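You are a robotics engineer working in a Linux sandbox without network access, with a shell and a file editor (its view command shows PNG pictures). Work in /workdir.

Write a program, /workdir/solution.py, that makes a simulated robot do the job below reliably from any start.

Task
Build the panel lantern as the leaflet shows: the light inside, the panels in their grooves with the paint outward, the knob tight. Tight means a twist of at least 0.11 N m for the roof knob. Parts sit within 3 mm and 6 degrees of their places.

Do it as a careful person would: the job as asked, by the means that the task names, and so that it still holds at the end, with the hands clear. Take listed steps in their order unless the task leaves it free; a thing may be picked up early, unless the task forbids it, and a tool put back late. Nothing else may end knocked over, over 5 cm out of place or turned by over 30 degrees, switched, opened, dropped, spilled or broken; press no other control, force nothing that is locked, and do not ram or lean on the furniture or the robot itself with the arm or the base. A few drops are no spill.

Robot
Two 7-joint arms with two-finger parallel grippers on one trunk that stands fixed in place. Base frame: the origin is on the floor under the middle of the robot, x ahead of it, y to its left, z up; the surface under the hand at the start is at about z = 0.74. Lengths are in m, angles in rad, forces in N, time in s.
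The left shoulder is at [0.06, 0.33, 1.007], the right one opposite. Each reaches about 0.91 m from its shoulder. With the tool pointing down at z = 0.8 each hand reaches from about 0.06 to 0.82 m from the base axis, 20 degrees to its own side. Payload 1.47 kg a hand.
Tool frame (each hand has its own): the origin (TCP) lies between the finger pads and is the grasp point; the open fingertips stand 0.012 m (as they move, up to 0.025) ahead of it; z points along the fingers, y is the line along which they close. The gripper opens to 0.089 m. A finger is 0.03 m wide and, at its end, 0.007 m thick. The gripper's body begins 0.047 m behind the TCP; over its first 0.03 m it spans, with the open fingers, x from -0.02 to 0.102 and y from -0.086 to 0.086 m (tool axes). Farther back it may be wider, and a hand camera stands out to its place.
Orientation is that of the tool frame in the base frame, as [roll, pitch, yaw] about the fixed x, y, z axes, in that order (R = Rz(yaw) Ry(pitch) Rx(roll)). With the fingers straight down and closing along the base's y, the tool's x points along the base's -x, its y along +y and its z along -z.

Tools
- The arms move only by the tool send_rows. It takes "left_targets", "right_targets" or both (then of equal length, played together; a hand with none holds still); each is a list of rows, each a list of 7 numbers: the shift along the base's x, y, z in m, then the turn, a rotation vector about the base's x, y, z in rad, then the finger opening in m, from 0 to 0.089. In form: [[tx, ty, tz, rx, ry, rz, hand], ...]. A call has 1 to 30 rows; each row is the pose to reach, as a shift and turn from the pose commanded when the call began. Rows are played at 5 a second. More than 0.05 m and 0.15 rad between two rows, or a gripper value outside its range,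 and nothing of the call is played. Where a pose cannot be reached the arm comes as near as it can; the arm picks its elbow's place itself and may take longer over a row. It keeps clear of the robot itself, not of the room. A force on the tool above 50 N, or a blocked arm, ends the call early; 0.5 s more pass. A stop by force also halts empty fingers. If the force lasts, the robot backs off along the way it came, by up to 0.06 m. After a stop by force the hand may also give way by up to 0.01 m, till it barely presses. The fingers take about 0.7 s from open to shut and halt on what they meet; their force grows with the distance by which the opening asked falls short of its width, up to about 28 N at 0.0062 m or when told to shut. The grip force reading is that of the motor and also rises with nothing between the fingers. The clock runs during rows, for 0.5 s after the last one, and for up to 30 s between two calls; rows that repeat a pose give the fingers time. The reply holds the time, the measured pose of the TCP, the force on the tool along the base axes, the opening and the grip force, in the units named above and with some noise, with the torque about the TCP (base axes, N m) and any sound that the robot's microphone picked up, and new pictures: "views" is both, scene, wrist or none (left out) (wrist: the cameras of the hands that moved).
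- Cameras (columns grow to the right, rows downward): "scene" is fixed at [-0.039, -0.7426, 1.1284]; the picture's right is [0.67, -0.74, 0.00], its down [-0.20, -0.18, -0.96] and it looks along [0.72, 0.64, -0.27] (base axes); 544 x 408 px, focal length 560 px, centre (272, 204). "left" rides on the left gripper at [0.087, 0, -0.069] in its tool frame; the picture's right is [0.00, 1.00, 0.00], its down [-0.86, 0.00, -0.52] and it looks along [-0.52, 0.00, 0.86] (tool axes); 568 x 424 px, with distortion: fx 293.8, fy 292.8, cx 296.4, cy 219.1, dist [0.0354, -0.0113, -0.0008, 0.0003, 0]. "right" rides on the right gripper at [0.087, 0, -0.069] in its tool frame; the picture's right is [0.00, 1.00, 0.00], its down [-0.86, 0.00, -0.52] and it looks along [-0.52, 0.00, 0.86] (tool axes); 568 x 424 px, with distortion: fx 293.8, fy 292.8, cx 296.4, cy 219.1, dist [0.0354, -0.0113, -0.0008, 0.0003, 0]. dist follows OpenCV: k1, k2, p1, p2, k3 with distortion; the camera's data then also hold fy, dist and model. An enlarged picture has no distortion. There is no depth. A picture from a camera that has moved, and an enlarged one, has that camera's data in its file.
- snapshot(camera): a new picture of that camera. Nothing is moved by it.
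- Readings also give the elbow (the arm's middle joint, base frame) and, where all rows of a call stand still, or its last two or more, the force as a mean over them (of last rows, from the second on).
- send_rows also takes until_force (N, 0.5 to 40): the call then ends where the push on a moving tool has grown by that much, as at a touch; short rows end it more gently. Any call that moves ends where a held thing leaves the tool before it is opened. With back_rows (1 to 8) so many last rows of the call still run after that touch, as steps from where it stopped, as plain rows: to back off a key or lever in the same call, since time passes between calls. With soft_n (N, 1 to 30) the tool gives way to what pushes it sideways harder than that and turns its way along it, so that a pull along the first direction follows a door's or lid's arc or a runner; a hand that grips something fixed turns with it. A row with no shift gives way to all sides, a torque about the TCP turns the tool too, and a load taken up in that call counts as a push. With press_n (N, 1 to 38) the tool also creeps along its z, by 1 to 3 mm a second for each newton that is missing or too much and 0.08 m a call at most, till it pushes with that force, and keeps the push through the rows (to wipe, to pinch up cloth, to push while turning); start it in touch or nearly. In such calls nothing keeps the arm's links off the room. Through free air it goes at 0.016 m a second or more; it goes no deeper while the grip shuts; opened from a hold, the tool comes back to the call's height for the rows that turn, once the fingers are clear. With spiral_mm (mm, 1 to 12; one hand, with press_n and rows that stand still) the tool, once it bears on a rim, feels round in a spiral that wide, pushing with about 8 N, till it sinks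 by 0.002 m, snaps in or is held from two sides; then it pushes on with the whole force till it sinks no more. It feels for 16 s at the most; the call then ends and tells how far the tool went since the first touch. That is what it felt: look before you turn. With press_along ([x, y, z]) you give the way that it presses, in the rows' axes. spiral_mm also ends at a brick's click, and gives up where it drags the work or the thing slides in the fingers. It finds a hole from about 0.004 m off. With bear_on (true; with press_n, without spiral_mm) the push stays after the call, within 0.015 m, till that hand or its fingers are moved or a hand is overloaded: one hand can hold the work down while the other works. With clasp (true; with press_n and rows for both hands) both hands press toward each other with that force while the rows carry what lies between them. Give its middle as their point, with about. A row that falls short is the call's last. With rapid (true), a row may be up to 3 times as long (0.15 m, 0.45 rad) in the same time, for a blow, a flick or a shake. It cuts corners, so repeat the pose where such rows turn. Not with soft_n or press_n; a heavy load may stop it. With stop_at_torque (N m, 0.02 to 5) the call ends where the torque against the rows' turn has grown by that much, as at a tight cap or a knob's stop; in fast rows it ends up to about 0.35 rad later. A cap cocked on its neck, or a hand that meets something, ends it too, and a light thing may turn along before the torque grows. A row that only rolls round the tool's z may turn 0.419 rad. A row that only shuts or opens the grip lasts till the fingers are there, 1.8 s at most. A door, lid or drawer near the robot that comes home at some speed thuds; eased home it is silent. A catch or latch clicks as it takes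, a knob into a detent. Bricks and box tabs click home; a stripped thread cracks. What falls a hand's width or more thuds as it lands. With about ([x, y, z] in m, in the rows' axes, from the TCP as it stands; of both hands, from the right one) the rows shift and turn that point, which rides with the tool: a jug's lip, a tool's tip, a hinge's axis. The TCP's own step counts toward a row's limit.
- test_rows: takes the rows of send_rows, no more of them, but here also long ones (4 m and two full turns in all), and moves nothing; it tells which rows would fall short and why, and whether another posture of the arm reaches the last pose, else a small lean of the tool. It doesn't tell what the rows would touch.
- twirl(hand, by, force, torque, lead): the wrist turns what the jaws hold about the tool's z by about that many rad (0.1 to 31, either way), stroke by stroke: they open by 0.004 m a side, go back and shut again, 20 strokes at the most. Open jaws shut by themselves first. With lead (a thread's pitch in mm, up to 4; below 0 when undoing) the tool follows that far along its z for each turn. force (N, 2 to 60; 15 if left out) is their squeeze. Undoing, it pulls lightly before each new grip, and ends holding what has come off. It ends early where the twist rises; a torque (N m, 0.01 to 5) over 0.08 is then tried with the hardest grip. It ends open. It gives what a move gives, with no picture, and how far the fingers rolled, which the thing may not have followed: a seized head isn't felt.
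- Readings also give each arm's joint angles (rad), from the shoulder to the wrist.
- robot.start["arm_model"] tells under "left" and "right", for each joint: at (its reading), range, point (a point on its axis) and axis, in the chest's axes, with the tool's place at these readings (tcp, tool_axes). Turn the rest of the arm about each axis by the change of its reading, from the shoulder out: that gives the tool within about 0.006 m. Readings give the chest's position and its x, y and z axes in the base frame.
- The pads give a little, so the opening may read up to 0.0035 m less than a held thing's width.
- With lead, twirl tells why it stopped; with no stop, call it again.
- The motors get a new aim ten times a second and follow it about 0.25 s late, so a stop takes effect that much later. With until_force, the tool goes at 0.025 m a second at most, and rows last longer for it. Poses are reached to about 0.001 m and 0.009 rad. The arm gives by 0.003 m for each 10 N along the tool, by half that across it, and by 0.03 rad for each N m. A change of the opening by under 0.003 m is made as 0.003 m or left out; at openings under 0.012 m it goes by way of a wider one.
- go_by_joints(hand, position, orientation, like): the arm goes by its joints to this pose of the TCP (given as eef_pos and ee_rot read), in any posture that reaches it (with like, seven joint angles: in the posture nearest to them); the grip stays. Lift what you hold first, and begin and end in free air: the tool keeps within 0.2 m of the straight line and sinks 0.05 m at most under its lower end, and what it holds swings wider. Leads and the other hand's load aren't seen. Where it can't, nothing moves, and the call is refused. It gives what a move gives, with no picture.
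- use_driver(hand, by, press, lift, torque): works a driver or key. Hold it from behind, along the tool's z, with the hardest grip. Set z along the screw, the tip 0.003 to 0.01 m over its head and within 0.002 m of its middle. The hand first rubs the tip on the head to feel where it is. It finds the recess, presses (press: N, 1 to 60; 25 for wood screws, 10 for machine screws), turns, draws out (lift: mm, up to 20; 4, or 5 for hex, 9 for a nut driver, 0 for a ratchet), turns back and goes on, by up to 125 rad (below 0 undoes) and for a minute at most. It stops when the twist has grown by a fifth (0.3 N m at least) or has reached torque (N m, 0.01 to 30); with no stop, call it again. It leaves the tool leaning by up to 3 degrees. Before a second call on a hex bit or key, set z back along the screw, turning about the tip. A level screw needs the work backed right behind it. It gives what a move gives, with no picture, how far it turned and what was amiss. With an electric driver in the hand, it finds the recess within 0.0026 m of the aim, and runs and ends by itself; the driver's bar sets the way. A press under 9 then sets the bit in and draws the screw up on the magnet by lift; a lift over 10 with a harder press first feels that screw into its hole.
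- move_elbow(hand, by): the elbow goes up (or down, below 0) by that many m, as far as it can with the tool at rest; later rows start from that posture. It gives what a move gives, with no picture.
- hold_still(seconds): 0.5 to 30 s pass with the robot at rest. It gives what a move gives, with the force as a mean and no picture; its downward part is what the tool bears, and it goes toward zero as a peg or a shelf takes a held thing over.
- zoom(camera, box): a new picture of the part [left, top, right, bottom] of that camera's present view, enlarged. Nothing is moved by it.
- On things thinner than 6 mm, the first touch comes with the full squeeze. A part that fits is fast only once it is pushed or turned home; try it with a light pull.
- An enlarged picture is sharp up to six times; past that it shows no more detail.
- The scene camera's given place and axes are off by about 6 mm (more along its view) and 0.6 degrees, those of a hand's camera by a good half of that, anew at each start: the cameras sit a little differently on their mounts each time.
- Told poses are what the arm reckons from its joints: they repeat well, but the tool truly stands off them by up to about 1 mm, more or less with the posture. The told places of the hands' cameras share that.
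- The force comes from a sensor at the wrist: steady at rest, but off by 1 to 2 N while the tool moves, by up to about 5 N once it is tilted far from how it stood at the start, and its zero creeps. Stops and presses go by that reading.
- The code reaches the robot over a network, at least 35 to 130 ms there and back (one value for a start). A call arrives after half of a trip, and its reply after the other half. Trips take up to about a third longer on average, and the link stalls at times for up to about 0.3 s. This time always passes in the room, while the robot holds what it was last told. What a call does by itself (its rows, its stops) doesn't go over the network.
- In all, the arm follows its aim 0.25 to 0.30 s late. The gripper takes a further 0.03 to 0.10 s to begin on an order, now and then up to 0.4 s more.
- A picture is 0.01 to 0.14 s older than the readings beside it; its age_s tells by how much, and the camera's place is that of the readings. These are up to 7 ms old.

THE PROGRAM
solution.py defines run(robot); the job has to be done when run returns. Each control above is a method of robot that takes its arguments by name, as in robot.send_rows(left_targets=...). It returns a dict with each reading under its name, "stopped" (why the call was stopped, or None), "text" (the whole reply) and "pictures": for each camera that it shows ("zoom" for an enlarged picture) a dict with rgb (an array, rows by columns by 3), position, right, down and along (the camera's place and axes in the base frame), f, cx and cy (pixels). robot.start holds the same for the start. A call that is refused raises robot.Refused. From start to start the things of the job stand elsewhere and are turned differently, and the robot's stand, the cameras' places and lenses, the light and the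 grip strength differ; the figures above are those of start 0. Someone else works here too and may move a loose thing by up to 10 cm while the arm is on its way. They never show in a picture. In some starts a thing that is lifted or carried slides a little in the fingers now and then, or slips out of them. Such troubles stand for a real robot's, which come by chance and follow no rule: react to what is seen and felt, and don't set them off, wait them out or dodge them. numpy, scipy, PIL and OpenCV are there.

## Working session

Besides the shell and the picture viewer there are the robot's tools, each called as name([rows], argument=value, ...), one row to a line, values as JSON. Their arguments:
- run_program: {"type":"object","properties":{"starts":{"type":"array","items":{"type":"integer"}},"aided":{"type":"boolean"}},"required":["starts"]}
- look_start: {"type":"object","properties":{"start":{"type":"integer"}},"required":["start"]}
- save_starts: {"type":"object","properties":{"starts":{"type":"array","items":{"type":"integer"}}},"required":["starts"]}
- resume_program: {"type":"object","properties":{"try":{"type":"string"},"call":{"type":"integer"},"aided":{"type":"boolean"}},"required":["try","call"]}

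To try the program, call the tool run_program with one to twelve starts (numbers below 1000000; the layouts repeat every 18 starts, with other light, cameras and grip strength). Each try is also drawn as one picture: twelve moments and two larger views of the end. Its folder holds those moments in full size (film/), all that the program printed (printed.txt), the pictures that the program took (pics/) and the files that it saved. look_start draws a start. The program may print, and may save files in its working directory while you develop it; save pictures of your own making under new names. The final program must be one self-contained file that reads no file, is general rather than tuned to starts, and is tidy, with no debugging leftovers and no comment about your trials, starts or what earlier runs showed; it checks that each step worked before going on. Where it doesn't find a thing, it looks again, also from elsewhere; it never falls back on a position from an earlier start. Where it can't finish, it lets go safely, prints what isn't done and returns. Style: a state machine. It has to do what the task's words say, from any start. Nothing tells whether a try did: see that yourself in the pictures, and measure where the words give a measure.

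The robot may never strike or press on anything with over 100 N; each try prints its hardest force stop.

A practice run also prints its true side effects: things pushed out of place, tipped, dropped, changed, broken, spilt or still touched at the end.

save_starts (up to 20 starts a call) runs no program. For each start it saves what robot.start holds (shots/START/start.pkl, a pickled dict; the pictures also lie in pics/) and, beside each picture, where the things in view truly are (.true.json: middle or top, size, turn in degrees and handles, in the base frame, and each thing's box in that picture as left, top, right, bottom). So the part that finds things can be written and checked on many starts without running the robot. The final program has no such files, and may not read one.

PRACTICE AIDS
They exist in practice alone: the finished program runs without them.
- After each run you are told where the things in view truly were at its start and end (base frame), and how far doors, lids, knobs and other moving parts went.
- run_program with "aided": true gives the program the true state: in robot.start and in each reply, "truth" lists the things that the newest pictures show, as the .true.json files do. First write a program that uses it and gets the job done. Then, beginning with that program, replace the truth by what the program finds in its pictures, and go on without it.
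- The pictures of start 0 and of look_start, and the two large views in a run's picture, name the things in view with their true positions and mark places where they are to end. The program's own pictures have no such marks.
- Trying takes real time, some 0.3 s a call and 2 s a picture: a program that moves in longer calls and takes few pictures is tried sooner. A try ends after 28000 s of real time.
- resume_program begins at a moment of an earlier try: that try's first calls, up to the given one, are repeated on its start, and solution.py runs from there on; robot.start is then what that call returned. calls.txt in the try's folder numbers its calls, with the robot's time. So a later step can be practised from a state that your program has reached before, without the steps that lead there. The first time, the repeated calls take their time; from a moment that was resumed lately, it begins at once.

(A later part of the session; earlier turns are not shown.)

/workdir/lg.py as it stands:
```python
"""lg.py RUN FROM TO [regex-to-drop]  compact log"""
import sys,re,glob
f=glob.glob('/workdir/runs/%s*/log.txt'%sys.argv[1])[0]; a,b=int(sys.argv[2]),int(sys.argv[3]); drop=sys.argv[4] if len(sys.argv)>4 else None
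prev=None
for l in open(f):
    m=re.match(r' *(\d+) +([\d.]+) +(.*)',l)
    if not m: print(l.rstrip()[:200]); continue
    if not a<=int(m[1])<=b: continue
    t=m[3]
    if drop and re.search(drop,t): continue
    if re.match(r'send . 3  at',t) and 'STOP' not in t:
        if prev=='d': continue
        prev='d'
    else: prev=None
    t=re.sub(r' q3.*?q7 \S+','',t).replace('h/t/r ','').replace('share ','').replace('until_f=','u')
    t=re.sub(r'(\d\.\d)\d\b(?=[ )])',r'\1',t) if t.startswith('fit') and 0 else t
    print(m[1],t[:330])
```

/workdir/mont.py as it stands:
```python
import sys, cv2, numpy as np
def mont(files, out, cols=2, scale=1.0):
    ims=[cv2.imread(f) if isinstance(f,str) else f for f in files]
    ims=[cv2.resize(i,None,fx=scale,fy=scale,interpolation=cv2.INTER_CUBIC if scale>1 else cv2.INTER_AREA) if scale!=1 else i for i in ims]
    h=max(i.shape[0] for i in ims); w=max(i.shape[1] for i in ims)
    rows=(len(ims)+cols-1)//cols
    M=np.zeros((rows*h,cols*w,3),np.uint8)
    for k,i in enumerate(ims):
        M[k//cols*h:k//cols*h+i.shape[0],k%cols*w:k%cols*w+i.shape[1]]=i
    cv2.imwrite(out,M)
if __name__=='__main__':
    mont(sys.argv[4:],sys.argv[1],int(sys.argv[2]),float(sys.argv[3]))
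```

```bash
cd /workdir && grep -E 'RESULT|TROUBLE|CHOOSE|PICK|SCREW' runs/026_start5/log.txt | sed 's/  */ /g; s/off x//' | awk '{$2=""; print}' | cut -c1-90 | grep -v CHOOSE | head -60
```

```text
39  PICK the light right light try 0
51  RESULT light try 0 RELEASE 0.26..0.36 y -0.58..-0.49 left 1.0
55  PICK the light right light try 0
83  RESULT light try 0 RELEASE -0.00..0.12 y 0.09..0.21 left 1.2
90  PICK post 1 right post try 0
111  RESULT post try 0 RELEASE 0.15..0.24 y 0.05..0.14 left -0.5
119  PICK post 2 right post try 0
143  RESULT post try 0 RELEASE -0.22..-0.12 y -0.05..0.05 left 1.1
151  PICK post 3 right post try 0
185  RESULT post try 0 RELEASE -0.12..-0.06 y 0.03..0.10 left 0.2
193  PICK post 4 right post try 0
203  TROUBLE the base is not where it was
215  RESULT post try 0 RELEASE -0.03..0.01 y 0.19..0.23 left -1.0
224  PICK panel 1 left panel try 0
286  RESULT panel try 0 RELEASE 0.21..0.23 y -0.13..0.31 left 0.4
293  PICK panel 2 left panel try 0
381  RESULT panel try 1 GAUGE -0.15..-0.13 y -0.29..0.14 left 92.4
417  RESULT panel try 2 ALIGN -0.29..-0.28 y -0.09..0.11 left 91.4
463  RESULT panel try 3 GAUGE 0.58..0.60 y -0.26..0.13 left 93.6
466  TROUBLE the panel does not touch down where it should
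491  RESULT panel try 1 GAUGE 0.23..0.25 y -0.19..0.05 left 93.5
494  TROUBLE the panel does not touch down where it should
507  RESULT panel try 0 RELEASE 0.24..0.25 y -1.86..-1.79 left 6.1
512  TROUBLE the panel is not where it was
553  PICK panel 2 left panel try 0
584  RESULT panel try 0 RELEASE -0.26..-0.25 y 0.05..0.10 left 2.8
591  PICK panel 3 left panel try 0
627  RESULT panel try 0 RELEASE -0.11..-0.10 y 0.02..0.21 left -0.9
631  TROUBLE there is no way to take the panel
635  TROUBLE there is no way to take the panel
639  TROUBLE there is no way to take the panel
643  TROUBLE there is no way to take the panel
647  TROUBLE there is no way to take the panel
651  TROUBLE there is no way to take the panel
655  TROUBLE there is no way to take the panel
```

```bash
cd /workdir && python3 lg.py 026_start4 115 200 'send . 3 ' | cut -c1-150 | head -60; python3 mont.py /tmp/a.png 2 0.7 runs/026_start4/ov_14[4-9].jpg runs/026_start4/ov_19[3-7].jpg
```

```text
115 fit post [115] 0.83 n 46 d (-0.06 -0.09 0.18 | 0.12 -0.05 0.26) at 707.8 -358.4 748.5  T 1.2 0.5 -0.5 y90 t0
115 PICK post 2 right post try 0
116 send r 13  at 707.3 -356.4 909.5 -87.0 19.7 0.1 F [-0.4 -0.6  0.6] Tz 0.02 gap 40.5 
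117 send r 6 u6 at 707.4 -355.1 884.2 -86.9 19.7 0.1 F [ 0.  -0.5  0.4] Tz 0.01 gap 40.5 
118 fit post block [118] 0.98 n 48 d (0.34 0.15 0.00 | 0.00 0.00 -0.04) at 736.6 -326.5 740.0  T 0.4 0.5 0.0 y-0 t0
118 fit post [118] 0.99 n 84 d (0.36 0.03 0.02 | 0.02 0.09 -0.19) at 708.1 -357.8 748.2  T 0.9 -0.1 -0.2 y-0 t0
119 send r 9 u6 at 707.5 -355.3 843.7 -86.9 19.7 0.1 F [ 0.  -0.6  0.6] Tz 0.01 gap 40.5 
120 send r 1  at 707.6 -355.2 843.7 -86.9 19.7 0.1 F [ 0.  -0.6  0.6] Tz 0.02 gap 20.1 
121 send r 4  at 707.7 -355.0 866.0 -86.9 19.7 0.1 F [-0.1 -0.5  0. ] Tz 0.0 gap 20.1 
121 ALIGN post 2 right post try 0
122 send r 25  at 585.5 -75.6 979.3 67.9 19.9 0.1 F [-0.2 -0.2 -0.5] Tz 0.02 gap 20.1 
123 send r 7  at 550.4 3.8 978.9 112.1 20.2 0.2 F [-0.3 -0.1 -0.5] Tz 0.01 gap 20.1 
124 fit post [124] 0.97 n 65 d (0.35 -0.29 0.14 | -0.31 0.34 0.17) at 548.8 6.2 883.1  T -0.4 1.1 -0.1 y-0 t1
124 fit base [124] 0.78 n 211 d (0.91 0.07 -0.58 | 0.00 0.00 0.06) at 606.1 -16.8 739.4  T -0.1 0.8 0.6 y-0 t0
125 send r 25 u4 at 550.3 4.7 861.6 112.0 19.6 -0.1 F [-0.1 -0.3 -0.3] Tz 0.0 gap 20.1 
126 fit post [126] 0.99 n 67 d (-0.45 -0.14 0.45 | -0.15 -0.04 0.09) at 549.2 6.7 766.2  T -0.5 1.0 -0.2 y-0 t0
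126 fit base [126] 0.81 n 86 d (1.39 -0.52 -0.55 | 0.00 0.00 0.05) at 607.5 -16.7 739.5  T -1.5 0.7 0.5 y-0 t0
143 fit post [143] 0.98 n 66 d (0.50 -0.11 0.07 | 0.03 -0.04 -0.02) at 551.5 6.1 764.2  T -0.0 0.6 -0.2 y-0 t1
143 fit base [143] 0.81 n 85 d (-0.06 -0.32 -0.48 | 0.00 0.00 -0.06) at 607.6 -17.1 739.5  T -1.6 1.1 0.5 y-0 t0
149 fit post [149] 1.00 n 66 d (-0.21 0.26 -0.06 | 0.13 0.02 0.10) at 551.6 6.8 764.0  T -0.4 0.6 -0.0 y-0 t1
149 fit base [149] 0.83 n 84 d (0.06 0.13 -0.68 | 0.00 0.00 0.04) at 607.6 -16.9 739.3  T -1.6 0.9 0.7 y-0 t0
149 INSERT post 2 right post try 0
150 send r 7 u3 at 552.1 5.7 857.9 111.9 19.1 -0.3 F [-0.4 -0.1  0. ] Tz -0.01 gap 20.1 STOP row 4 (right hand): the force on the tool changed by as m
150 RESULT post try 1 GAUGE off x -0.07..-0.01 y -0.01..0.05 left 15.2
150 GAUGE post 2 right post try 1
151 send r 2  at 551.9 5.6 865.7 111.9 19.1 -0.2 F [-0.4 -0.2 -0.4] Tz -0.01 gap 20.1 
152 send r 2  at 558.6 8.1 865.8 112.0 19.1 -0.3 F [-0.4 -0.2 -0.4] Tz 0.0 gap 20.1 
153 send r 9 u3 at 558.9 7.9 857.8 111.9 19.1 -0.3 F [ 0.  -0.2  0. ] Tz 0.0 gap 20.1 STOP row 7 (right hand): the force on the tool changed by as muc
154 send r 2  at 558.9 8.7 865.8 112.0 19.1 -0.3 F [-0.4 -0.1 -0.5] Tz -0.01 gap 20.1 
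155 send r 2  at 551.9 5.8 885.9 111.9 19.1 -0.2 F [-0.4 -0.2 -0.4] Tz -0.01 gap 20.1 
155 ALIGN post 2 right post try 1
156 fit post [156] 1.00 n 66 d (-0.06 -0.09 0.00 | 0.00 0.19 -0.03) at 551.4 6.9 789.4  T -0.3 0.6 0.6 y-0 t1
156 fit base [156] 0.72 n 123 d (-0.30 0.39 -0.03 | 0.00 0.00 -0.05) at 607.2 -16.7 740.0  T -1.2 0.7 0.0 y-0 t0
157 send r 5 u4 at 551.4 5.5 863.4 112.0 19.8 -0.6 F [-0.5 -0.2 -0.4] Tz -0.01 gap 20.1 
158 fit post [158] 0.97 n 66 d (0.32 -0.05 0.00 | 0.00 0.02 0.02) at 551.1 7.6 766.9  T 0.0 1.7 1.1 y-0 t1
158 fit base [158] 0.80 n 81 d (0.10 -0.29 -0.33 | 0.00 0.00 0.10) at 607.4 -16.9 739.7  T -1.4 0.9 0.3 y-0 t0
164 fit post [164] 1.00 n 67 d (-0.20 -0.10 0.00 | -0.00 0.01 0.06) at 551.4 7.1 764.4  T -0.6 1.5 0.6 y-0 t1
164 fit base [164] 0.77 n 79 d (-0.03 0.08 -0.15 | 0.00 0.00 -0.05) at 607.3 -16.8 739.9  T -1.3 0.8 0.1 y-0 t0
169 fit post [169] 0.97 n 67 d (0.35 0.05 0.00 | 0.01 -0.15 0.06) at 551.5 6.4 765.3  T -0.3 0.8 0.7 y-0 t1
169 fit base [169] 0.79 n 87 d (0.11 -0.08 -0.58 | 0.00 0.00 0.00) at 607.5 -16.9 739.4  T -1.5 0.9 0.6 y-0 t0
178 fit post [178] 0.98 n 66 d (-0.25 0.09 0.00 | 0.04 0.14 -0.04) at 551.7 6.8 764.7  T -0.4 1.5 1.3 y0 t1
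178 fit base [178] 0.81 n 83 d (-0.13 -0.02 -0.46 | 0.00 0.00 0.04) at 607.4 -16.9 739.5  T -1.4 0.9 0.5 y-0 t0
188 INSERT post 2 right post try 1
189 send r 8 u3 at 552.0 3.9 856.8 111.9 20.2 -0.2 F [-1.  -0.5  0.2] Tz -0.02 gap 20.1 STOP row 8 (right hand): the force on the tool changed by as m
190 RESULT post try 2 ALIGN off x -0.14..-0.06 y 0.02..0.09 left 12.8
190 ALIGN post 2 right post try 2
191 fit post [191] 0.99 n 67 d (-0.03 -0.29 0.00 | -0.09 -0.08 -0.05) at 550.8 6.4 790.6  T 0.0 1.2 0.4 y-0 t1
191 fit base [191] 0.63 n 122 d (-0.86 0.52 -0.31 | 0.00 0.00 -0.18) at 606.4 -16.8 739.7  T -0.4 0.8 0.3 y0 t0
192 send r 5 u4 at 551.6 5.5 863.1 111.4 19.0 -0.3 F [-0.4 -0.3 -0.3] Tz 0.0 gap 20.1 
193 fit post [193] 0.97 n 67 d (-0.04 -0.02 0.00 | 0.07 0.07 0.03) at 551.1 6.3 766.6  T 0.2 1.2 1.4 y0 t1
193 fit base [193] 0.78 n 91 d (0.89 -0.38 -0.61 | 0.00 0.00 0.12) at 607.3 -16.8 739.4  T -1.3 0.8 0.6 y-0 t0
196 fit post [196] 0.98 n 66 d (0.20 0.12 0.00 | 0.00 -0.09 0.05) at 551.3 7.3 764.8  T -0.7 1.6 1.2 y0 t1
196 fit base [196] 0.80 n 81 d (0.09 -0.19 -0.59 | 0.00 0.00 0.11) at 607.5 -16.9 739.4  T -1.5 0.9 0.6 y-0 t0
196 INSERT post 2 right post try 2
197 send r 8 u3 at 551.3 6.2 857.6 111.5 19.3 -0.7 F [-0.4  0.   0.2] Tz 0.0 gap 20.1 STOP row 6 (right hand): the force on the tool changed by as muc
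198 RESULT post try 3 ALIGN off x -0.73..-0.64 y 0.04..0.13 left 13.7
198 ALIGN post 2 right post try 3
199 fit post [199] 1.00 n 67 d (0.06 -0.04 0.00 | 0.02 0.05 -0.10) at 551.2 6.6 789.1  T 0.3 1.3 0.9 y0 t1
199 fit base [199] 0.70 n 122 d (-0.69 0.38 -0.84 | 0.00 0.00 -0.33) at 606.7 -16.9 739.2  T -0.7 0.9 0.8 y0 t0
200 send r 5 u4 at 551.8 4.7 862.8 111.5 19.5 -0.1 F [-0.4 -0.2 -0.4] Tz -0.01 gap 20.1 
```

View /tmp/a.png

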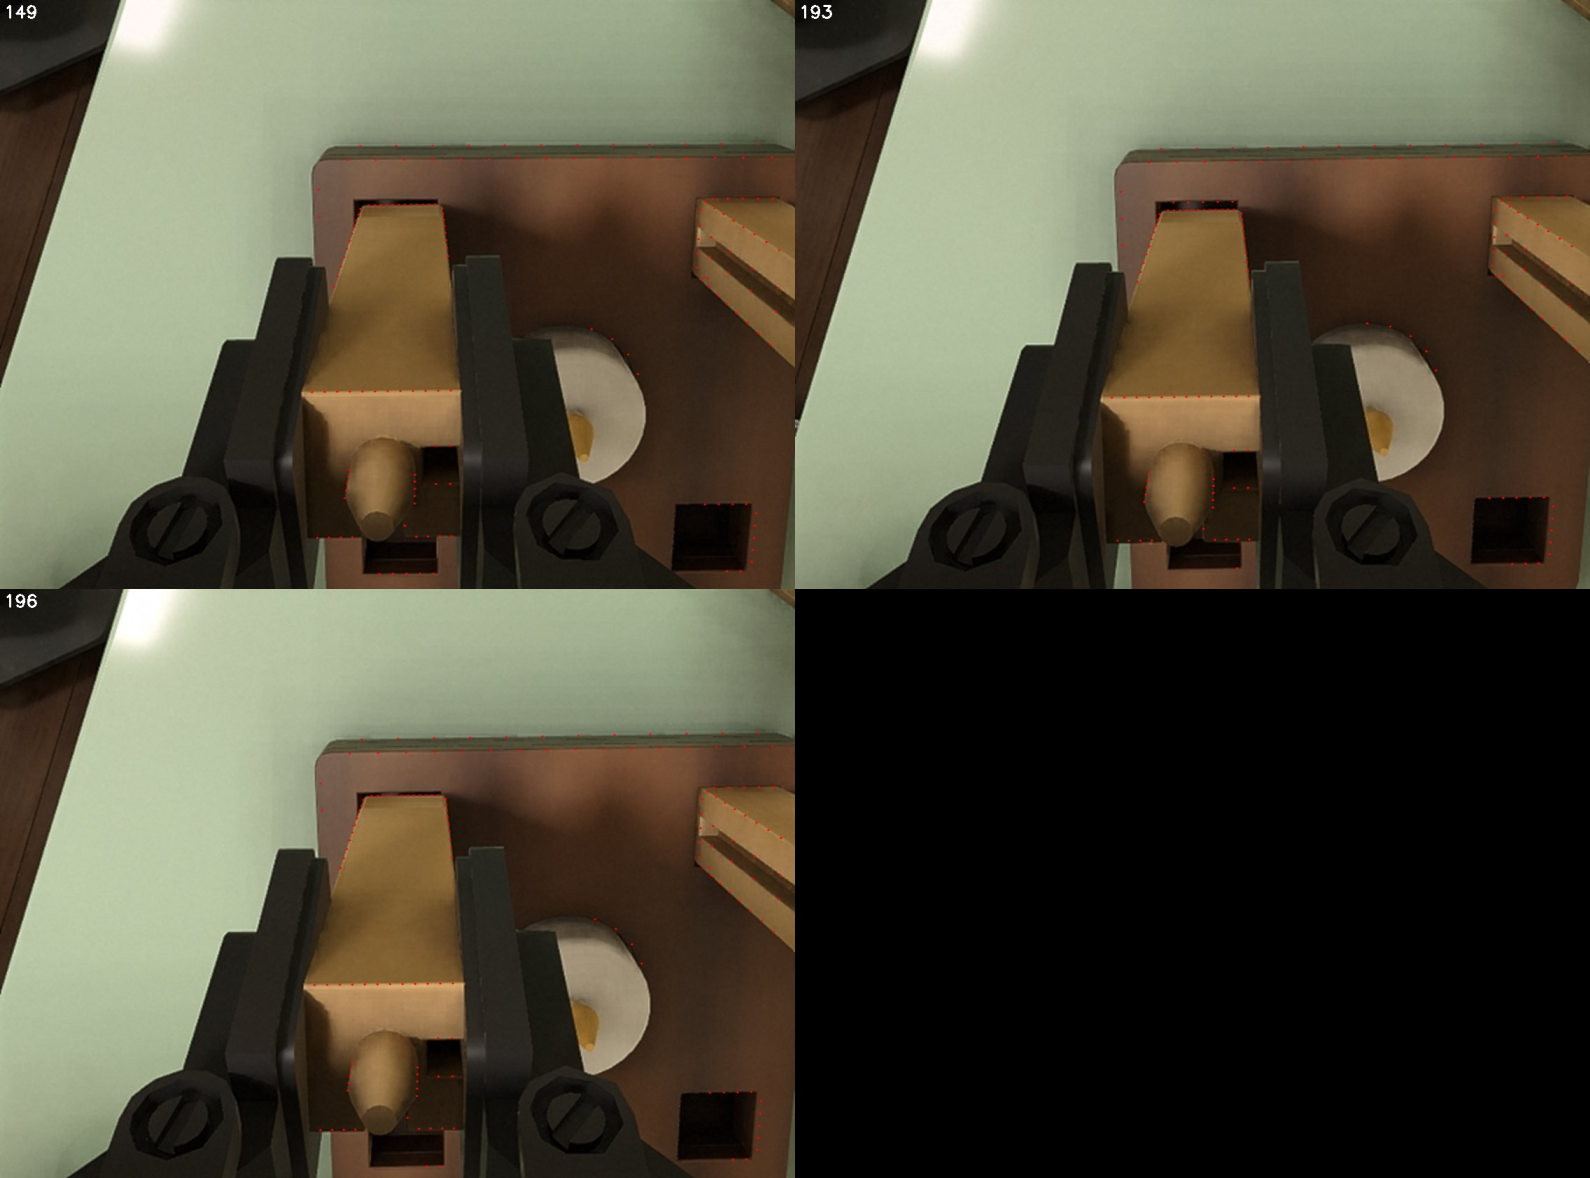

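```bash
cd /workdir && python3 lg.py 026_start4 796 840 'send . 3 |fit panel .*0\.[0-7]. n' | cut -c1-150 | awk '!/fit panel \[/ || !s[$1]++' | head -40; ls runs/026_start4/ov_{79,83}*; python3 mont.py /tmp/a.png 3 0.45 runs/026_start4/ov_79[89].jpg runs/026_start4/ov_83[89].jpg runs/026_start4/ov_89[4-6].jpg runs/026_start4/ov_92[0-2].jpg
```

```text
796 fit base [796] 0.83 n 634 d (1.89 -0.67 0.88 | 0.00 0.00 1.94) at 607.4 -16.7 740.9  T 0.6 -0.3 -0.9 y0 t0
796 fit panel [796] 1.00 n 73 d (0.34 -0.07 -0.03 | -0.08 0.15 -0.08) at 625.2 -55.9 762.9  T -0.3 -0.2 -0.9 y-1 t0
796 CHOOSE panel 4 
797 send l 6  at 662.9 143.3 917.0 -17.1 30.2 0.2 F [ 0.  -1.3 -0.3] Tz 0.09 gap 18.0 
798 fit panel block [798] 1.00 n 94 d (0.56 1.08 -0.12 | 0.00 0.00 0.16) at 699.3 132.5 739.9  T 0.7 0.5 0.1 y0 t0
799 fit panel [799] 1.00 n 119 d (-0.15 -0.68 -0.07 | 0.06 -0.01 0.01) at 766.0 118.2 747.8  T -0.0 -0.1 0.2 y-180 t0
799 PICK panel 4 left panel try 0
800 send l 5  at 765.0 118.3 900.4 -12.3 20.0 0.2 F [ 0.1 -0.3  0. ] Tz 0.02 gap 86.1 
801 send l 10 u6 at 765.1 118.6 860.4 -12.3 20.1 0.2 F [ 0.  -0.2 -0.2] Tz 0.01 gap 86.1 
802 fit panel block [802] 0.93 n 61 d (-0.52 -0.34 0.00 | 0.00 0.00 0.01) at 699.5 131.9 740.0  T 0.5 1.1 0.0 y0 t0
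802 fit panel [802] 0.92 n 118 d (-0.12 -0.53 0.06 | 0.01 0.08 0.04) at 765.7 117.8 748.0  T 0.3 0.3 0.0 y-0 t0
803 send l 8 u6 at 764.8 118.6 820.4 -12.3 20.1 0.2 F [-0.2 -0.1 -0.3] Tz 0.01 gap 86.1 
804 send l 5 u3 at 764.9 118.3 816.3 -12.3 20.1 0.2 F [-0.2  0.  -0.5] Tz 0.0 gap 86.1 
805 send l 2  at 764.8 118.5 820.4 -12.3 20.1 0.2 F [-0.3 -0.5 -0.2] Tz 0.02 gap 86.1 
806 send l 1  at 765.0 118.6 820.7 -12.1 20.2 0.1 F [-0.1 -0.3  0. ] Tz 0.01 gap 74.4 
807 send l 4  at 764.7 118.8 842.8 -12.1 20.2 0.1 F [-0.7 -0.1 -0.2] Tz 0.01 gap 74.4 
807 ALIGN panel 4 left panel try 0
808 send l 9  at 632.0 147.1 955.6 -12.1 20.1 0.1 F [ 0.1  0.1 -0.6] Tz -0.01 gap 74.4 
809 fit panel [809] 0.98 n 136 d (0.15 0.27 -0.61 | -0.11 0.06 -0.13) at 633.2 146.8 882.6  T -0.2 0.3 0.4 y-1 t0
809 fit panel block [809] 1.00 n 51 d (0.95 0.06 -0.19 | 0.00 0.00 -0.01) at 699.7 132.9 739.8  T 0.3 0.1 0.2 y0 t0
810 send l 24 u4 at 632.5 147.4 840.1 -12.1 20.1 0.1 F [ 0.1 -0.3 -0.5] Tz 0.02 gap 74.4 
811 fit panel [811] 0.99 n 136 d (-0.05 -0.66 1.21 | -0.55 -0.03 0.04) at 633.0 147.3 768.3  T 0.5 -0.1 -0.3 y-1 t0
811 fit panel block [811] 0.95 n 39 d (-0.06 -0.27 -0.20 | 0.00 0.00 0.07) at 699.9 132.8 739.8  T 0.1 0.2 0.2 y-0 t0
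815 fit panel [815] 0.97 n 136 d (0.26 0.80 -0.76 | 0.58 -0.04 -0.06) at 634.6 146.6 764.7  T 0.3 0.2 0.3 y-1 t1
815 fit panel block [815] 1.00 n 28 d (-0.14 -0.30 -0.01 | 0.00 0.00 -0.03) at 700.2 132.6 740.0  T -0.2 0.4 0.0 y0 t0
818 fit panel [818] 0.96 n 135 d (-0.27 -0.82 1.20 | -0.78 0.18 -0.05) at 633.4 147.2 766.9  T 0.2 0.0 -0.9 y-1 t0
818 fit panel block [818] 0.93 n 44 d (0.05 0.31 -0.00 | 0.00 0.00 -0.04) at 699.9 132.7 740.0  T 0.1 0.3 0.0 y0 t0
826 fit panel [826] 0.98 n 135 d (-0.20 0.43 -1.02 | 0.69 0.04 -0.00) at 634.4 146.8 764.5  T 0.3 0.4 -0.5 y-1 t1
826 fit panel block [826] 1.00 n 28 d (0.08 -0.29 -0.01 | 0.00 0.00 0.02) at 700.2 132.7 740.0  T -0.2 0.3 0.0 y0 t0
832 INSERT panel 4 left panel try 0
833 send l 8 u3 at 632.5 147.4 829.8 -12.0 20.7 -0.2 F [-0.1 -0.2 -0.5] Tz 0.0 gap 74.4 
834 send l 6 u4 at 632.6 147.0 820.7 -12.1 20.7 -0.1 F [-0.1 -0.2  0.3] Tz 0.01 gap 74.4 STOP row 6 (left hand): the force on the tool changed by as m
834 RESULT panel try 0 RELEASE off x 0.13..0.14 y -0.17..0.07 left 0.3
834 RELEASE panel 4 left panel try 0
835 send l 1  at 632.6 147.0 820.6 -12.0 20.7 -0.1 F [-0.1 -0.2 -0.6] Tz 0.01 gap 88.5 
836 send l 4  at 632.5 147.2 845.0 -12.1 20.7 -0.1 F [-0.1  0.1 -0.6] Tz -0.01 gap 88.5 
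836 HUNT panel 4 
836 ARRANGE panel 4 
836 CHOOSE panel 4 
837 send l 7  at 522.5 175.6 921.4 -18.6 24.8 0.1 F [ 0.2 -0.7 -0.3] Tz 0.03 gap 88.5 
runs/026_start4/ov_796.jpg
runs/026_start4/ov_798.jpg
runs/026_start4/ov_799.jpg
runs/026_start4/ov_838.jpg
runs/026_start4/ov_839.jpg
```

View /tmp/a.png

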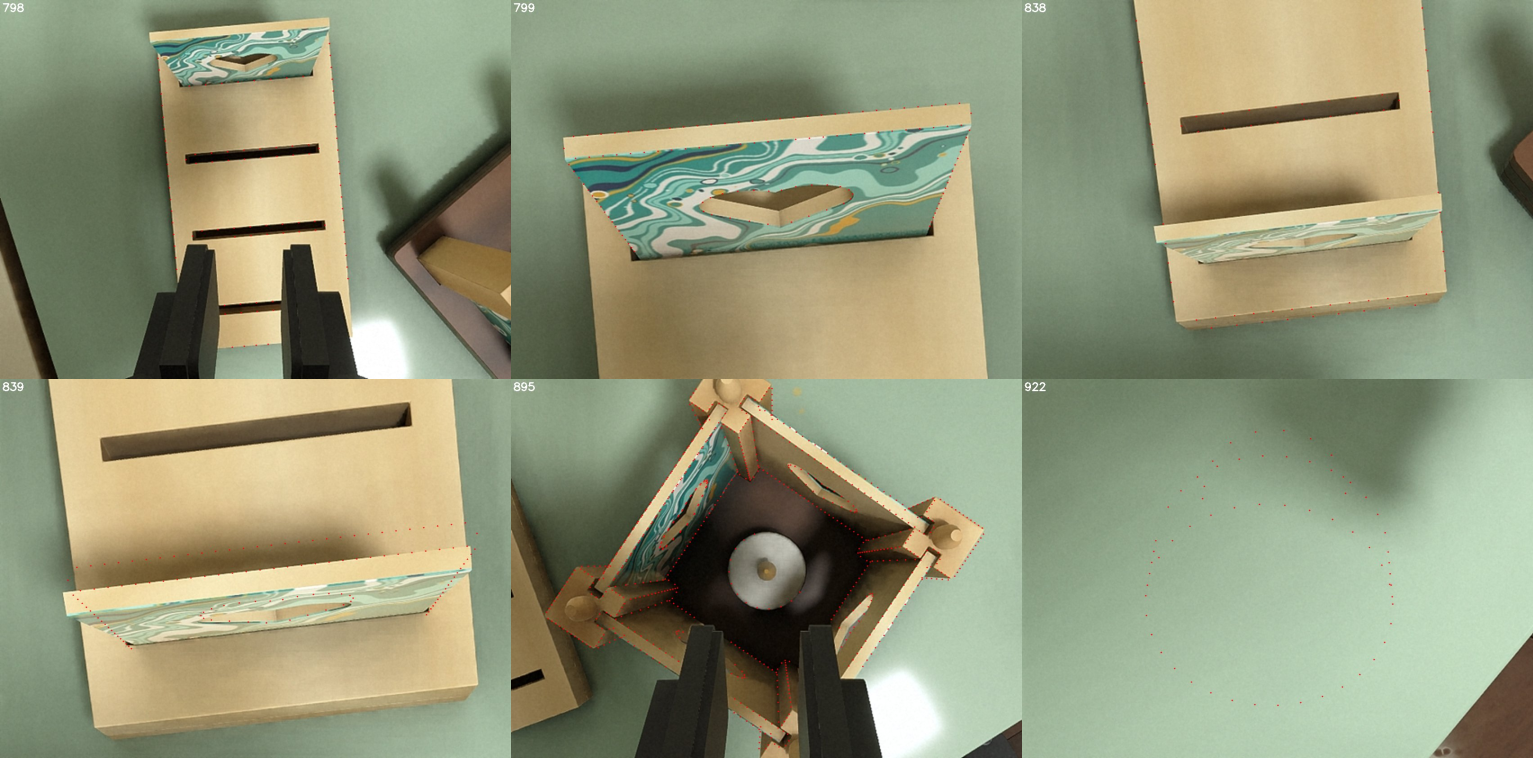

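```bash
cd /workdir && python3 lg.py 026_start5 293 392 'send . 3 ' | cut -c1-150 | awk '!/fit panel \[/ || !s[$1]++' | grep -v 'fit post' | head -50; python3 mont.py /tmp/a.png 3 0.45 runs/026_start5/ov_37[5-9].jpg runs/026_start5/ov_46[0-2].jpg runs/026_start5/ov_5{09,1[0-2]}.jpg runs/026_start5/ov_63[0-4].jpg
```

```text
293 fit panel [293] 0.99 n 119 d (-0.07 -0.60 0.10 | 0.26 -0.07 0.10) at 601.7 186.9 747.0  T 0.1 0.1 1.0 y-180 t0
293 PICK panel 2 left panel try 0
294 send l 13  at 602.4 187.0 907.7 -96.7 0.5 0.0 F [-0.2 -0.2  0. ] Tz -0.01 gap 22.0 
295 send l 8 u6 at 601.9 186.9 871.2 -96.6 0.5 -0.0 F [-0.2 -0.2  0. ] Tz 0.01 gap 22.0 
296 fit panel block [296] 0.93 n 86 d (0.28 -0.64 0.00 | 0.00 0.00 -0.01) at 624.1 184.5 740.0  T 0.9 0.5 0.0 y0 t0
296 fit panel [296] 0.92 n 52 d (-0.30 -0.68 0.05 | 0.29 0.04 -0.05) at 601.7 187.5 748.2  T 0.3 -0.5 -0.2 y0 t0
297 send l 8 u6 at 601.6 186.8 832.7 -96.6 0.5 -0.0 F [-0.3 -0.2  0.2] Tz 0.0 gap 22.0 
298 send l 1  at 601.9 187.4 832.8 -96.9 0.3 0.2 F [-0.2 -0.2  0.2] Tz 0.0 gap 4.1 
299 send l 4  at 601.8 187.6 854.9 -96.9 0.3 0.2 F [ 0.1 -0.2  0.1] Tz -0.01 gap 4.1 
299 ALIGN panel 2 left panel try 0
300 send l 12  at 560.7 -44.7 967.7 -54.2 0.5 0.1 F [-0.3 -0.2 -0.1] Tz -0.01 gap 4.1 
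301 fit panel [301] 0.72 n 32 d (0.52 -0.34 -0.01 | -0.49 0.17 -0.04) at 561.2 -45.8 883.0  T 0.6 -0.6 -22.0 y0 t0
301 fit base [301] 0.92 n 429 d (0.36 -0.23 -0.05 | 0.00 0.00 -0.09) at 596.0 -19.7 740.0  T 0.0 0.7 0.0 y0 t0
302 send l 8 u4 at 559.4 -41.5 964.4 -53.9 10.3 -0.3 F [-0.2 -0.2  0.5] Tz 0.01 gap 4.1 STOP row 5 (left hand): the force on the tool changed by as mu
302 GAUGE panel 2 left panel try 0
303 send l 2  at 558.6 -41.7 972.0 -53.9 10.2 -0.3 F [-0.3 -0.3 -0.3] Tz 0.01 gap 4.1 
304 send l 2  at 557.8 -53.3 972.5 -53.9 10.2 -0.3 F [-0.3 -0.2 -0.2] Tz 0.0 gap 4.1 
305 send l 22 u3 at 557.9 -53.9 955.5 -53.9 10.2 -0.3 F [-0.4 -0.1  0.9] Tz 0.01 gap 4.1 STOP row 12 (left hand): the force on the tool changed by as 
306 send l 2  at 558.7 -52.4 972.5 -53.8 10.5 -0.2 F [-0.4 -0.3 -0.3] Tz 0.01 gap 4.1 
308 send l 22 u3 at 548.5 -38.6 952.0 -53.8 10.8 -0.2 F [-0.4 -0.3  0.5] Tz 0.01 gap 4.1 STOP row 13 (left hand): the force on the tool changed by as 
309 send l 2  at 547.6 -38.7 973.2 -53.9 10.0 -0.5 F [-0.3 -0.3 -0.2] Tz 0.01 gap 4.1 
310 send l 2  at 559.0 -40.7 991.9 -53.9 10.0 -0.4 F [-0.2 -0.1 -0.2] Tz 0.0 gap 4.1 
310 ALIGN panel 2 left panel try 0
311 fit panel [311] 0.79 n 82 d (2.44 -0.24 0.00 | 0.37 -0.02 -0.11) at 560.1 -42.2 890.5  T 4.6 -5.6 -4.4 y-0 t10
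311 fit base [311] 0.91 n 453 d (0.34 0.39 -0.17 | 0.00 0.00 0.05) at 596.0 -19.2 739.8  T -0.0 0.2 0.2 y0 t0
312 send l 8 u4 at 557.1 -37.2 961.9 -54.4 13.3 -0.5 F [-0.4 -0.3  0.9] Tz 0.01 gap 4.1 STOP row 8 (left hand): the force on the tool changed by as mu
312 GAUGE panel 2 left panel try 0
313 send l 2  at 556.7 -37.0 969.4 -54.4 13.2 -0.5 F [-0.3 -0.2 -0.2] Tz 0.01 gap 4.1 
314 send l 2  at 555.3 -48.8 969.6 -54.4 13.2 -0.5 F [-0.3 -0.2 -0.2] Tz 0.01 gap 4.1 
315 send l 12 u3 at 555.8 -49.1 954.0 -54.4 13.2 -0.5 F [-0.5  0.   0.6] Tz 0.01 gap 4.1 STOP row 10 (left hand): the force on the tool changed by as 
316 send l 2  at 555.9 -48.8 969.7 -54.4 13.2 -0.5 F [-0.4 -0.2 -0.2] Tz 0.01 gap 4.1 
318 send l 12 u3 at 545.8 -34.2 949.9 -54.4 13.3 -0.5 F [-0.3 -0.1  0.7] Tz 0.01 gap 4.1 STOP row 12 (left hand): the force on the tool changed by as 
319 send l 2  at 545.7 -33.8 969.6 -54.5 13.1 -0.6 F [-0.2 -0.3 -0.2] Tz 0.0 gap 4.1 
320 send l 2  at 556.6 -37.0 989.3 -54.5 13.1 -0.6 F [-0.3 -0.4 -0.2] Tz 0.02 gap 4.1 
320 ALIGN panel 2 left panel try 0
321 fit panel [321] 0.78 n 76 d (2.03 0.20 0.00 | 0.24 -0.03 -0.21) at 558.9 -40.6 889.7  T 4.5 -6.7 -5.6 y1 t13
321 fit base [321] 0.87 n 398 d (-0.19 0.04 -0.15 | 0.00 0.00 0.01) at 595.8 -19.2 739.9  T 0.2 0.2 0.1 y0 t0
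322 send l 8 u4 at 555.1 -34.6 959.2 -54.0 17.4 -0.9 F [-0.6 -0.3  0.6] Tz 0.02 gap 4.1 STOP row 8 (left hand): the force on the tool changed by as mu
322 GAUGE panel 2 left panel try 0
323 send l 2  at 554.6 -34.4 966.8 -54.0 16.9 -0.8 F [-0.4 -0.3 -0.3] Tz 0.02 gap 4.1 
324 send l 2  at 553.9 -46.6 966.9 -53.9 16.9 -0.8 F [-0.4 -0.2 -0.3] Tz 0.02 gap 4.1 
325 send l 12 u3 at 554.3 -46.2 952.7 -54.0 16.9 -0.8 F [-0.3 -0.2  0.6] Tz 0.01 gap 4.1 STOP row 10 (left hand): the force on the tool changed by as 
326 send l 2  at 554.2 -46.9 966.8 -54.0 17.3 -0.9 F [-0.4  0.  -0.3] Tz 0.01 gap 4.1 
328 send l 12 u3 at 543.7 -32.2 947.0 -54.0 17.4 -0.9 F [-0.5 -0.1  0.9] Tz 0.02 gap 4.1 STOP row 12 (left hand): the force on the tool changed by as 
329 send l 2  at 543.3 -31.3 966.9 -54.0 17.4 -0.9 F [-0.3 -0.1 -0.2] Tz 0.0 gap 4.1 
330 send l 2  at 555.1 -34.3 987.6 -54.0 17.5 -1.2 F [-0.3 -0.2 -0.1] Tz 0.01 gap 4.1 
330 ALIGN panel 2 left panel try 0
331 fit panel [331] 0.78 n 32 d (0.02 0.55 0.00 | 0.19 -0.00 -0.00) at 557.5 -38.9 890.6  T 6.2 -9.1 -6.5 y0 t17
331 fit base [331] 0.87 n 385 d (0.04 0.14 -0.06 | 0.00 0.00 0.06) at 595.8 -19.1 739.9  T 0.2 0.1 0.1 y0 t0
332 send l 8 u4 at 554.4 -34.3 959.4 -53.5 16.6 -1.2 F [-0.5 -0.1  1.2] Tz 0.02 gap 4.1 STOP row 8 (left hand): the force on the tool changed by as mu[ WARN:0@0.009] global loadsave.cpp:275 findDecoder imread_('runs/026_start5/ov_37[5-9].jpg'): can't open/read file: check file path/integrity
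[ WARN:0@0.009] global loadsave.cpp:275 findDecoder imread_('runs/026_start5/ov_46[0-2].jpg'): can't open/read file: check file path/integrity
[ WARN:0@0.009] global loadsave.cpp:275 findDecoder imread_('runs/026_start5/ov_509.jpg'): can't open/read file: check file path/integrity
Traceback (most recent call last):
  File "/workdir/mont.py", line 12, in <module>
    mont(sys.argv[4:],sys.argv[1],int(sys.argv[2]),float(sys.argv[3]))
    ~~~~^^^^^^^^^^^^^^^^^^^^^^^^^^^^^^^^^^^^^^^^^^^^^^^^^^^^^^^^^^^^^^
  File "/workdir/mont.py", line 4, in mont
    ims=[cv2.resize(i,None,fx=scale,fy=scale,interpolation=cv2.INTER_CUBIC if scale>1 else cv2.INTER_AREA) if scale!=1 else i for i in ims]
         ~~~~~~~~~~^^^^^^^^^^^^^^^^^^^^^^^^^^^^^^^^^^^^^^^^^^^^^^^^^^^^^^^^^^^^^^^^^^^^^^^^^^^^^^^^^^^^^^^
cv2.error: OpenCV(4.12.0) /io/opencv/modules/imgproc/src/resize.cpp:4208: error: (-215:Assertion failed) !ssize.empty() in function 'resize'
```

View /tmp/a.png

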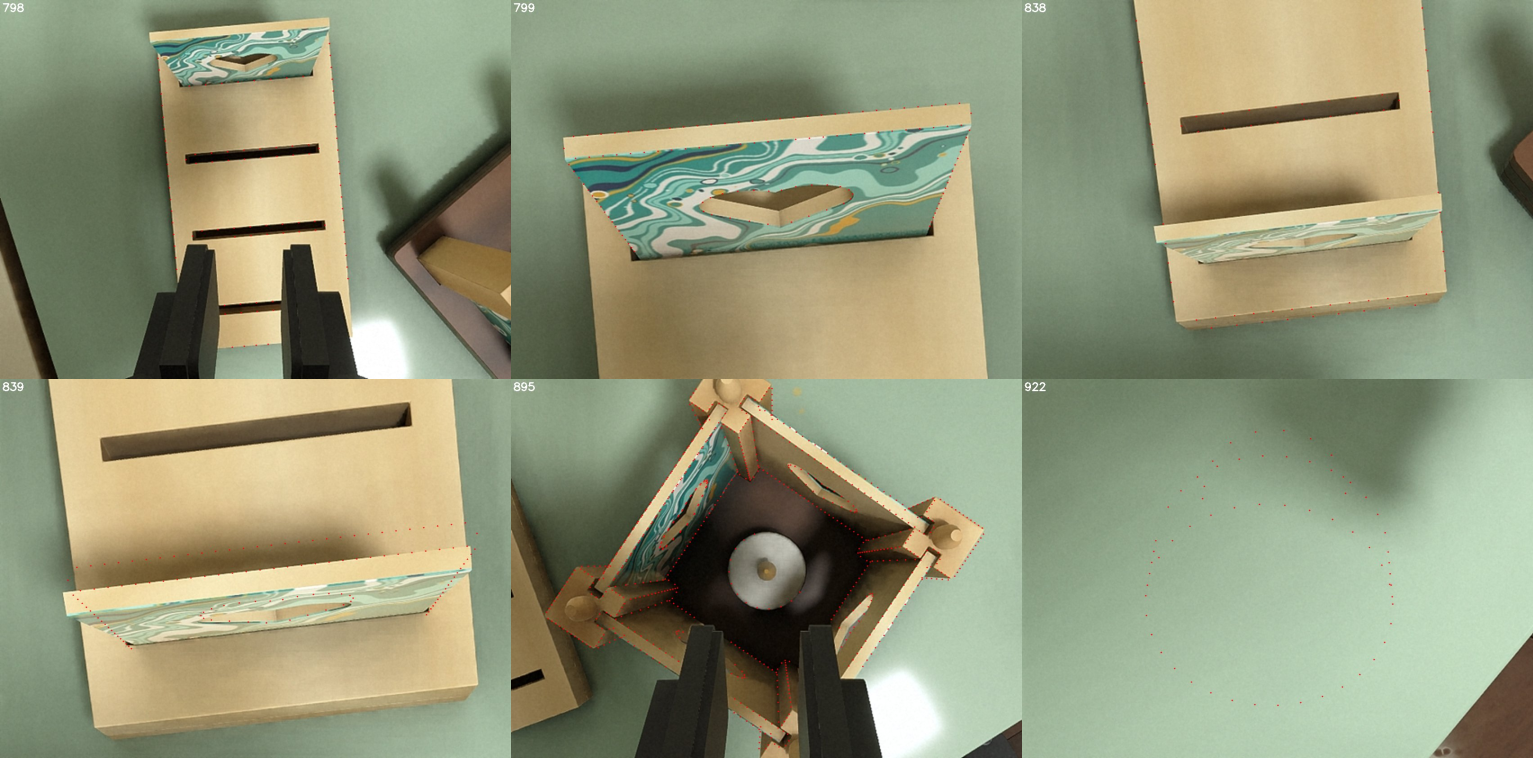

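```bash
cd /workdir && python3 lg.py 026_start5 301 301 | cut -c1-130 | sed 's/d (.*) at//'; ls runs/026_start5/ov_{5,6}* | tr '\n' ' ' | sed 's/runs.026_start5.//g'; python3 mont.py /tmp/a.png 2 0.7 runs/026_start5/ov_301.jpg runs/026_start5/ov_311.jpg $(ls runs/026_start5/ov_2[23]?.jpg | sed -n 4p) $(ls runs/026_start5/ov_63?.jpg | sed -n 2p)
```

```text
301 fit panel [301] 0.72 n 32  561.2 -45.8 883.0  T 0.6 -0.6 -22.0 y0 t0
301 fit panel [301] 0.75 n 32  560.3 -44.0 883.0  T 1.7 -2.5 -22.0 y0 t0
301 fit panel [301] 0.59 n 32  561.3 -46.0 883.0  T 0.8 -0.3 -22.0 y0 t0
301 fit panel [301] 0.76 n 33  559.5 -42.9 883.0  T 1.1 -1.5 -22.0 y0 t0
301 fit panel [301] 0.56 n 32  563.1 -48.9 883.2  T 0.1 0.6 -22.1 y0 t0
301 fit panel [301] 0.79 n 33  557.2 -38.9 883.3  T 2.3 -3.6 -22.1 y0 t0
301 fit panel [301] 0.56 n 32  565.1 -52.1 883.5  T -0.6 2.0 -22.2 y0 t0
301 fit panel [301] 0.82 n 34  555.3 -35.8 883.7  T 2.7 -4.1 -22.1 y0 t0
301 fit panel [301] 0.72 n 32  567.4 -55.3 884.1  T -1.0 2.6 -22.4 y0 t0
301 fit panel [301] 0.88 n 32  561.2 -45.7 879.0  T 0.7 -0.7 -18.0 y0 t0
301 fit panel [301] 0.81 n 32  560.4 -44.4 875.0  T 1.5 -2.0 -14.0 y0 t0
301 fit panel [301] 0.91 n 32  561.0 -45.5 871.0  T 0.8 -0.9 -10.0 y0 t0
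301 fit panel [301] 0.79 n 33  560.5 -44.7 867.0  T 1.3 -1.8 -6.0 y0 t0
301 fit panel [301] 0.85 n 33  561.4 -45.8 863.0  T 0.9 -0.4 -2.0 y0 t0
301 fit panel [301] 0.87 n 30  561.2 -45.6 859.0  T 1.0 -0.6 2.0 y0 t0
301 fit base [301] 0.92 n 429  596.0 -19.7 740.0  T 0.0 0.7 0.0 y0 t0
301 fit post [301] 1.00 n 64  586.2 -79.7 748.0  T 0.8 -0.3 0.0 y0 t0
ov_504.jpg ov_506.jpg ov_511.jpg ov_512.jpg ov_514.jpg ov_516.jpg ov_523.jpg ov_525.jpg ov_527.jpg ov_533.jpg ov_535.jpg ov_537.jpg ov_543.jpg ov_545.jpg ov_547.jpg ov_552.jpg ov_553.jpg ov_556.jpg ov_561.jpg ov_563.jpg ov_575.jpg ov_582.jpg ov_588.jpg ov_590.jpg ov_591.jpg ov_594.jpg ov_599.jpg ov_601.jpg ov_609.jpg ov_624.jpg ov_631.jpg ov_633.jpg ov_635.jpg ov_637.jpg ov_639.jpg ov_641.jpg ov_643.jpg ov_645.jpg ov_647.jpg ov_649.jpg ov_651.jpg ov_653.jpg ov_655.jpg 
```

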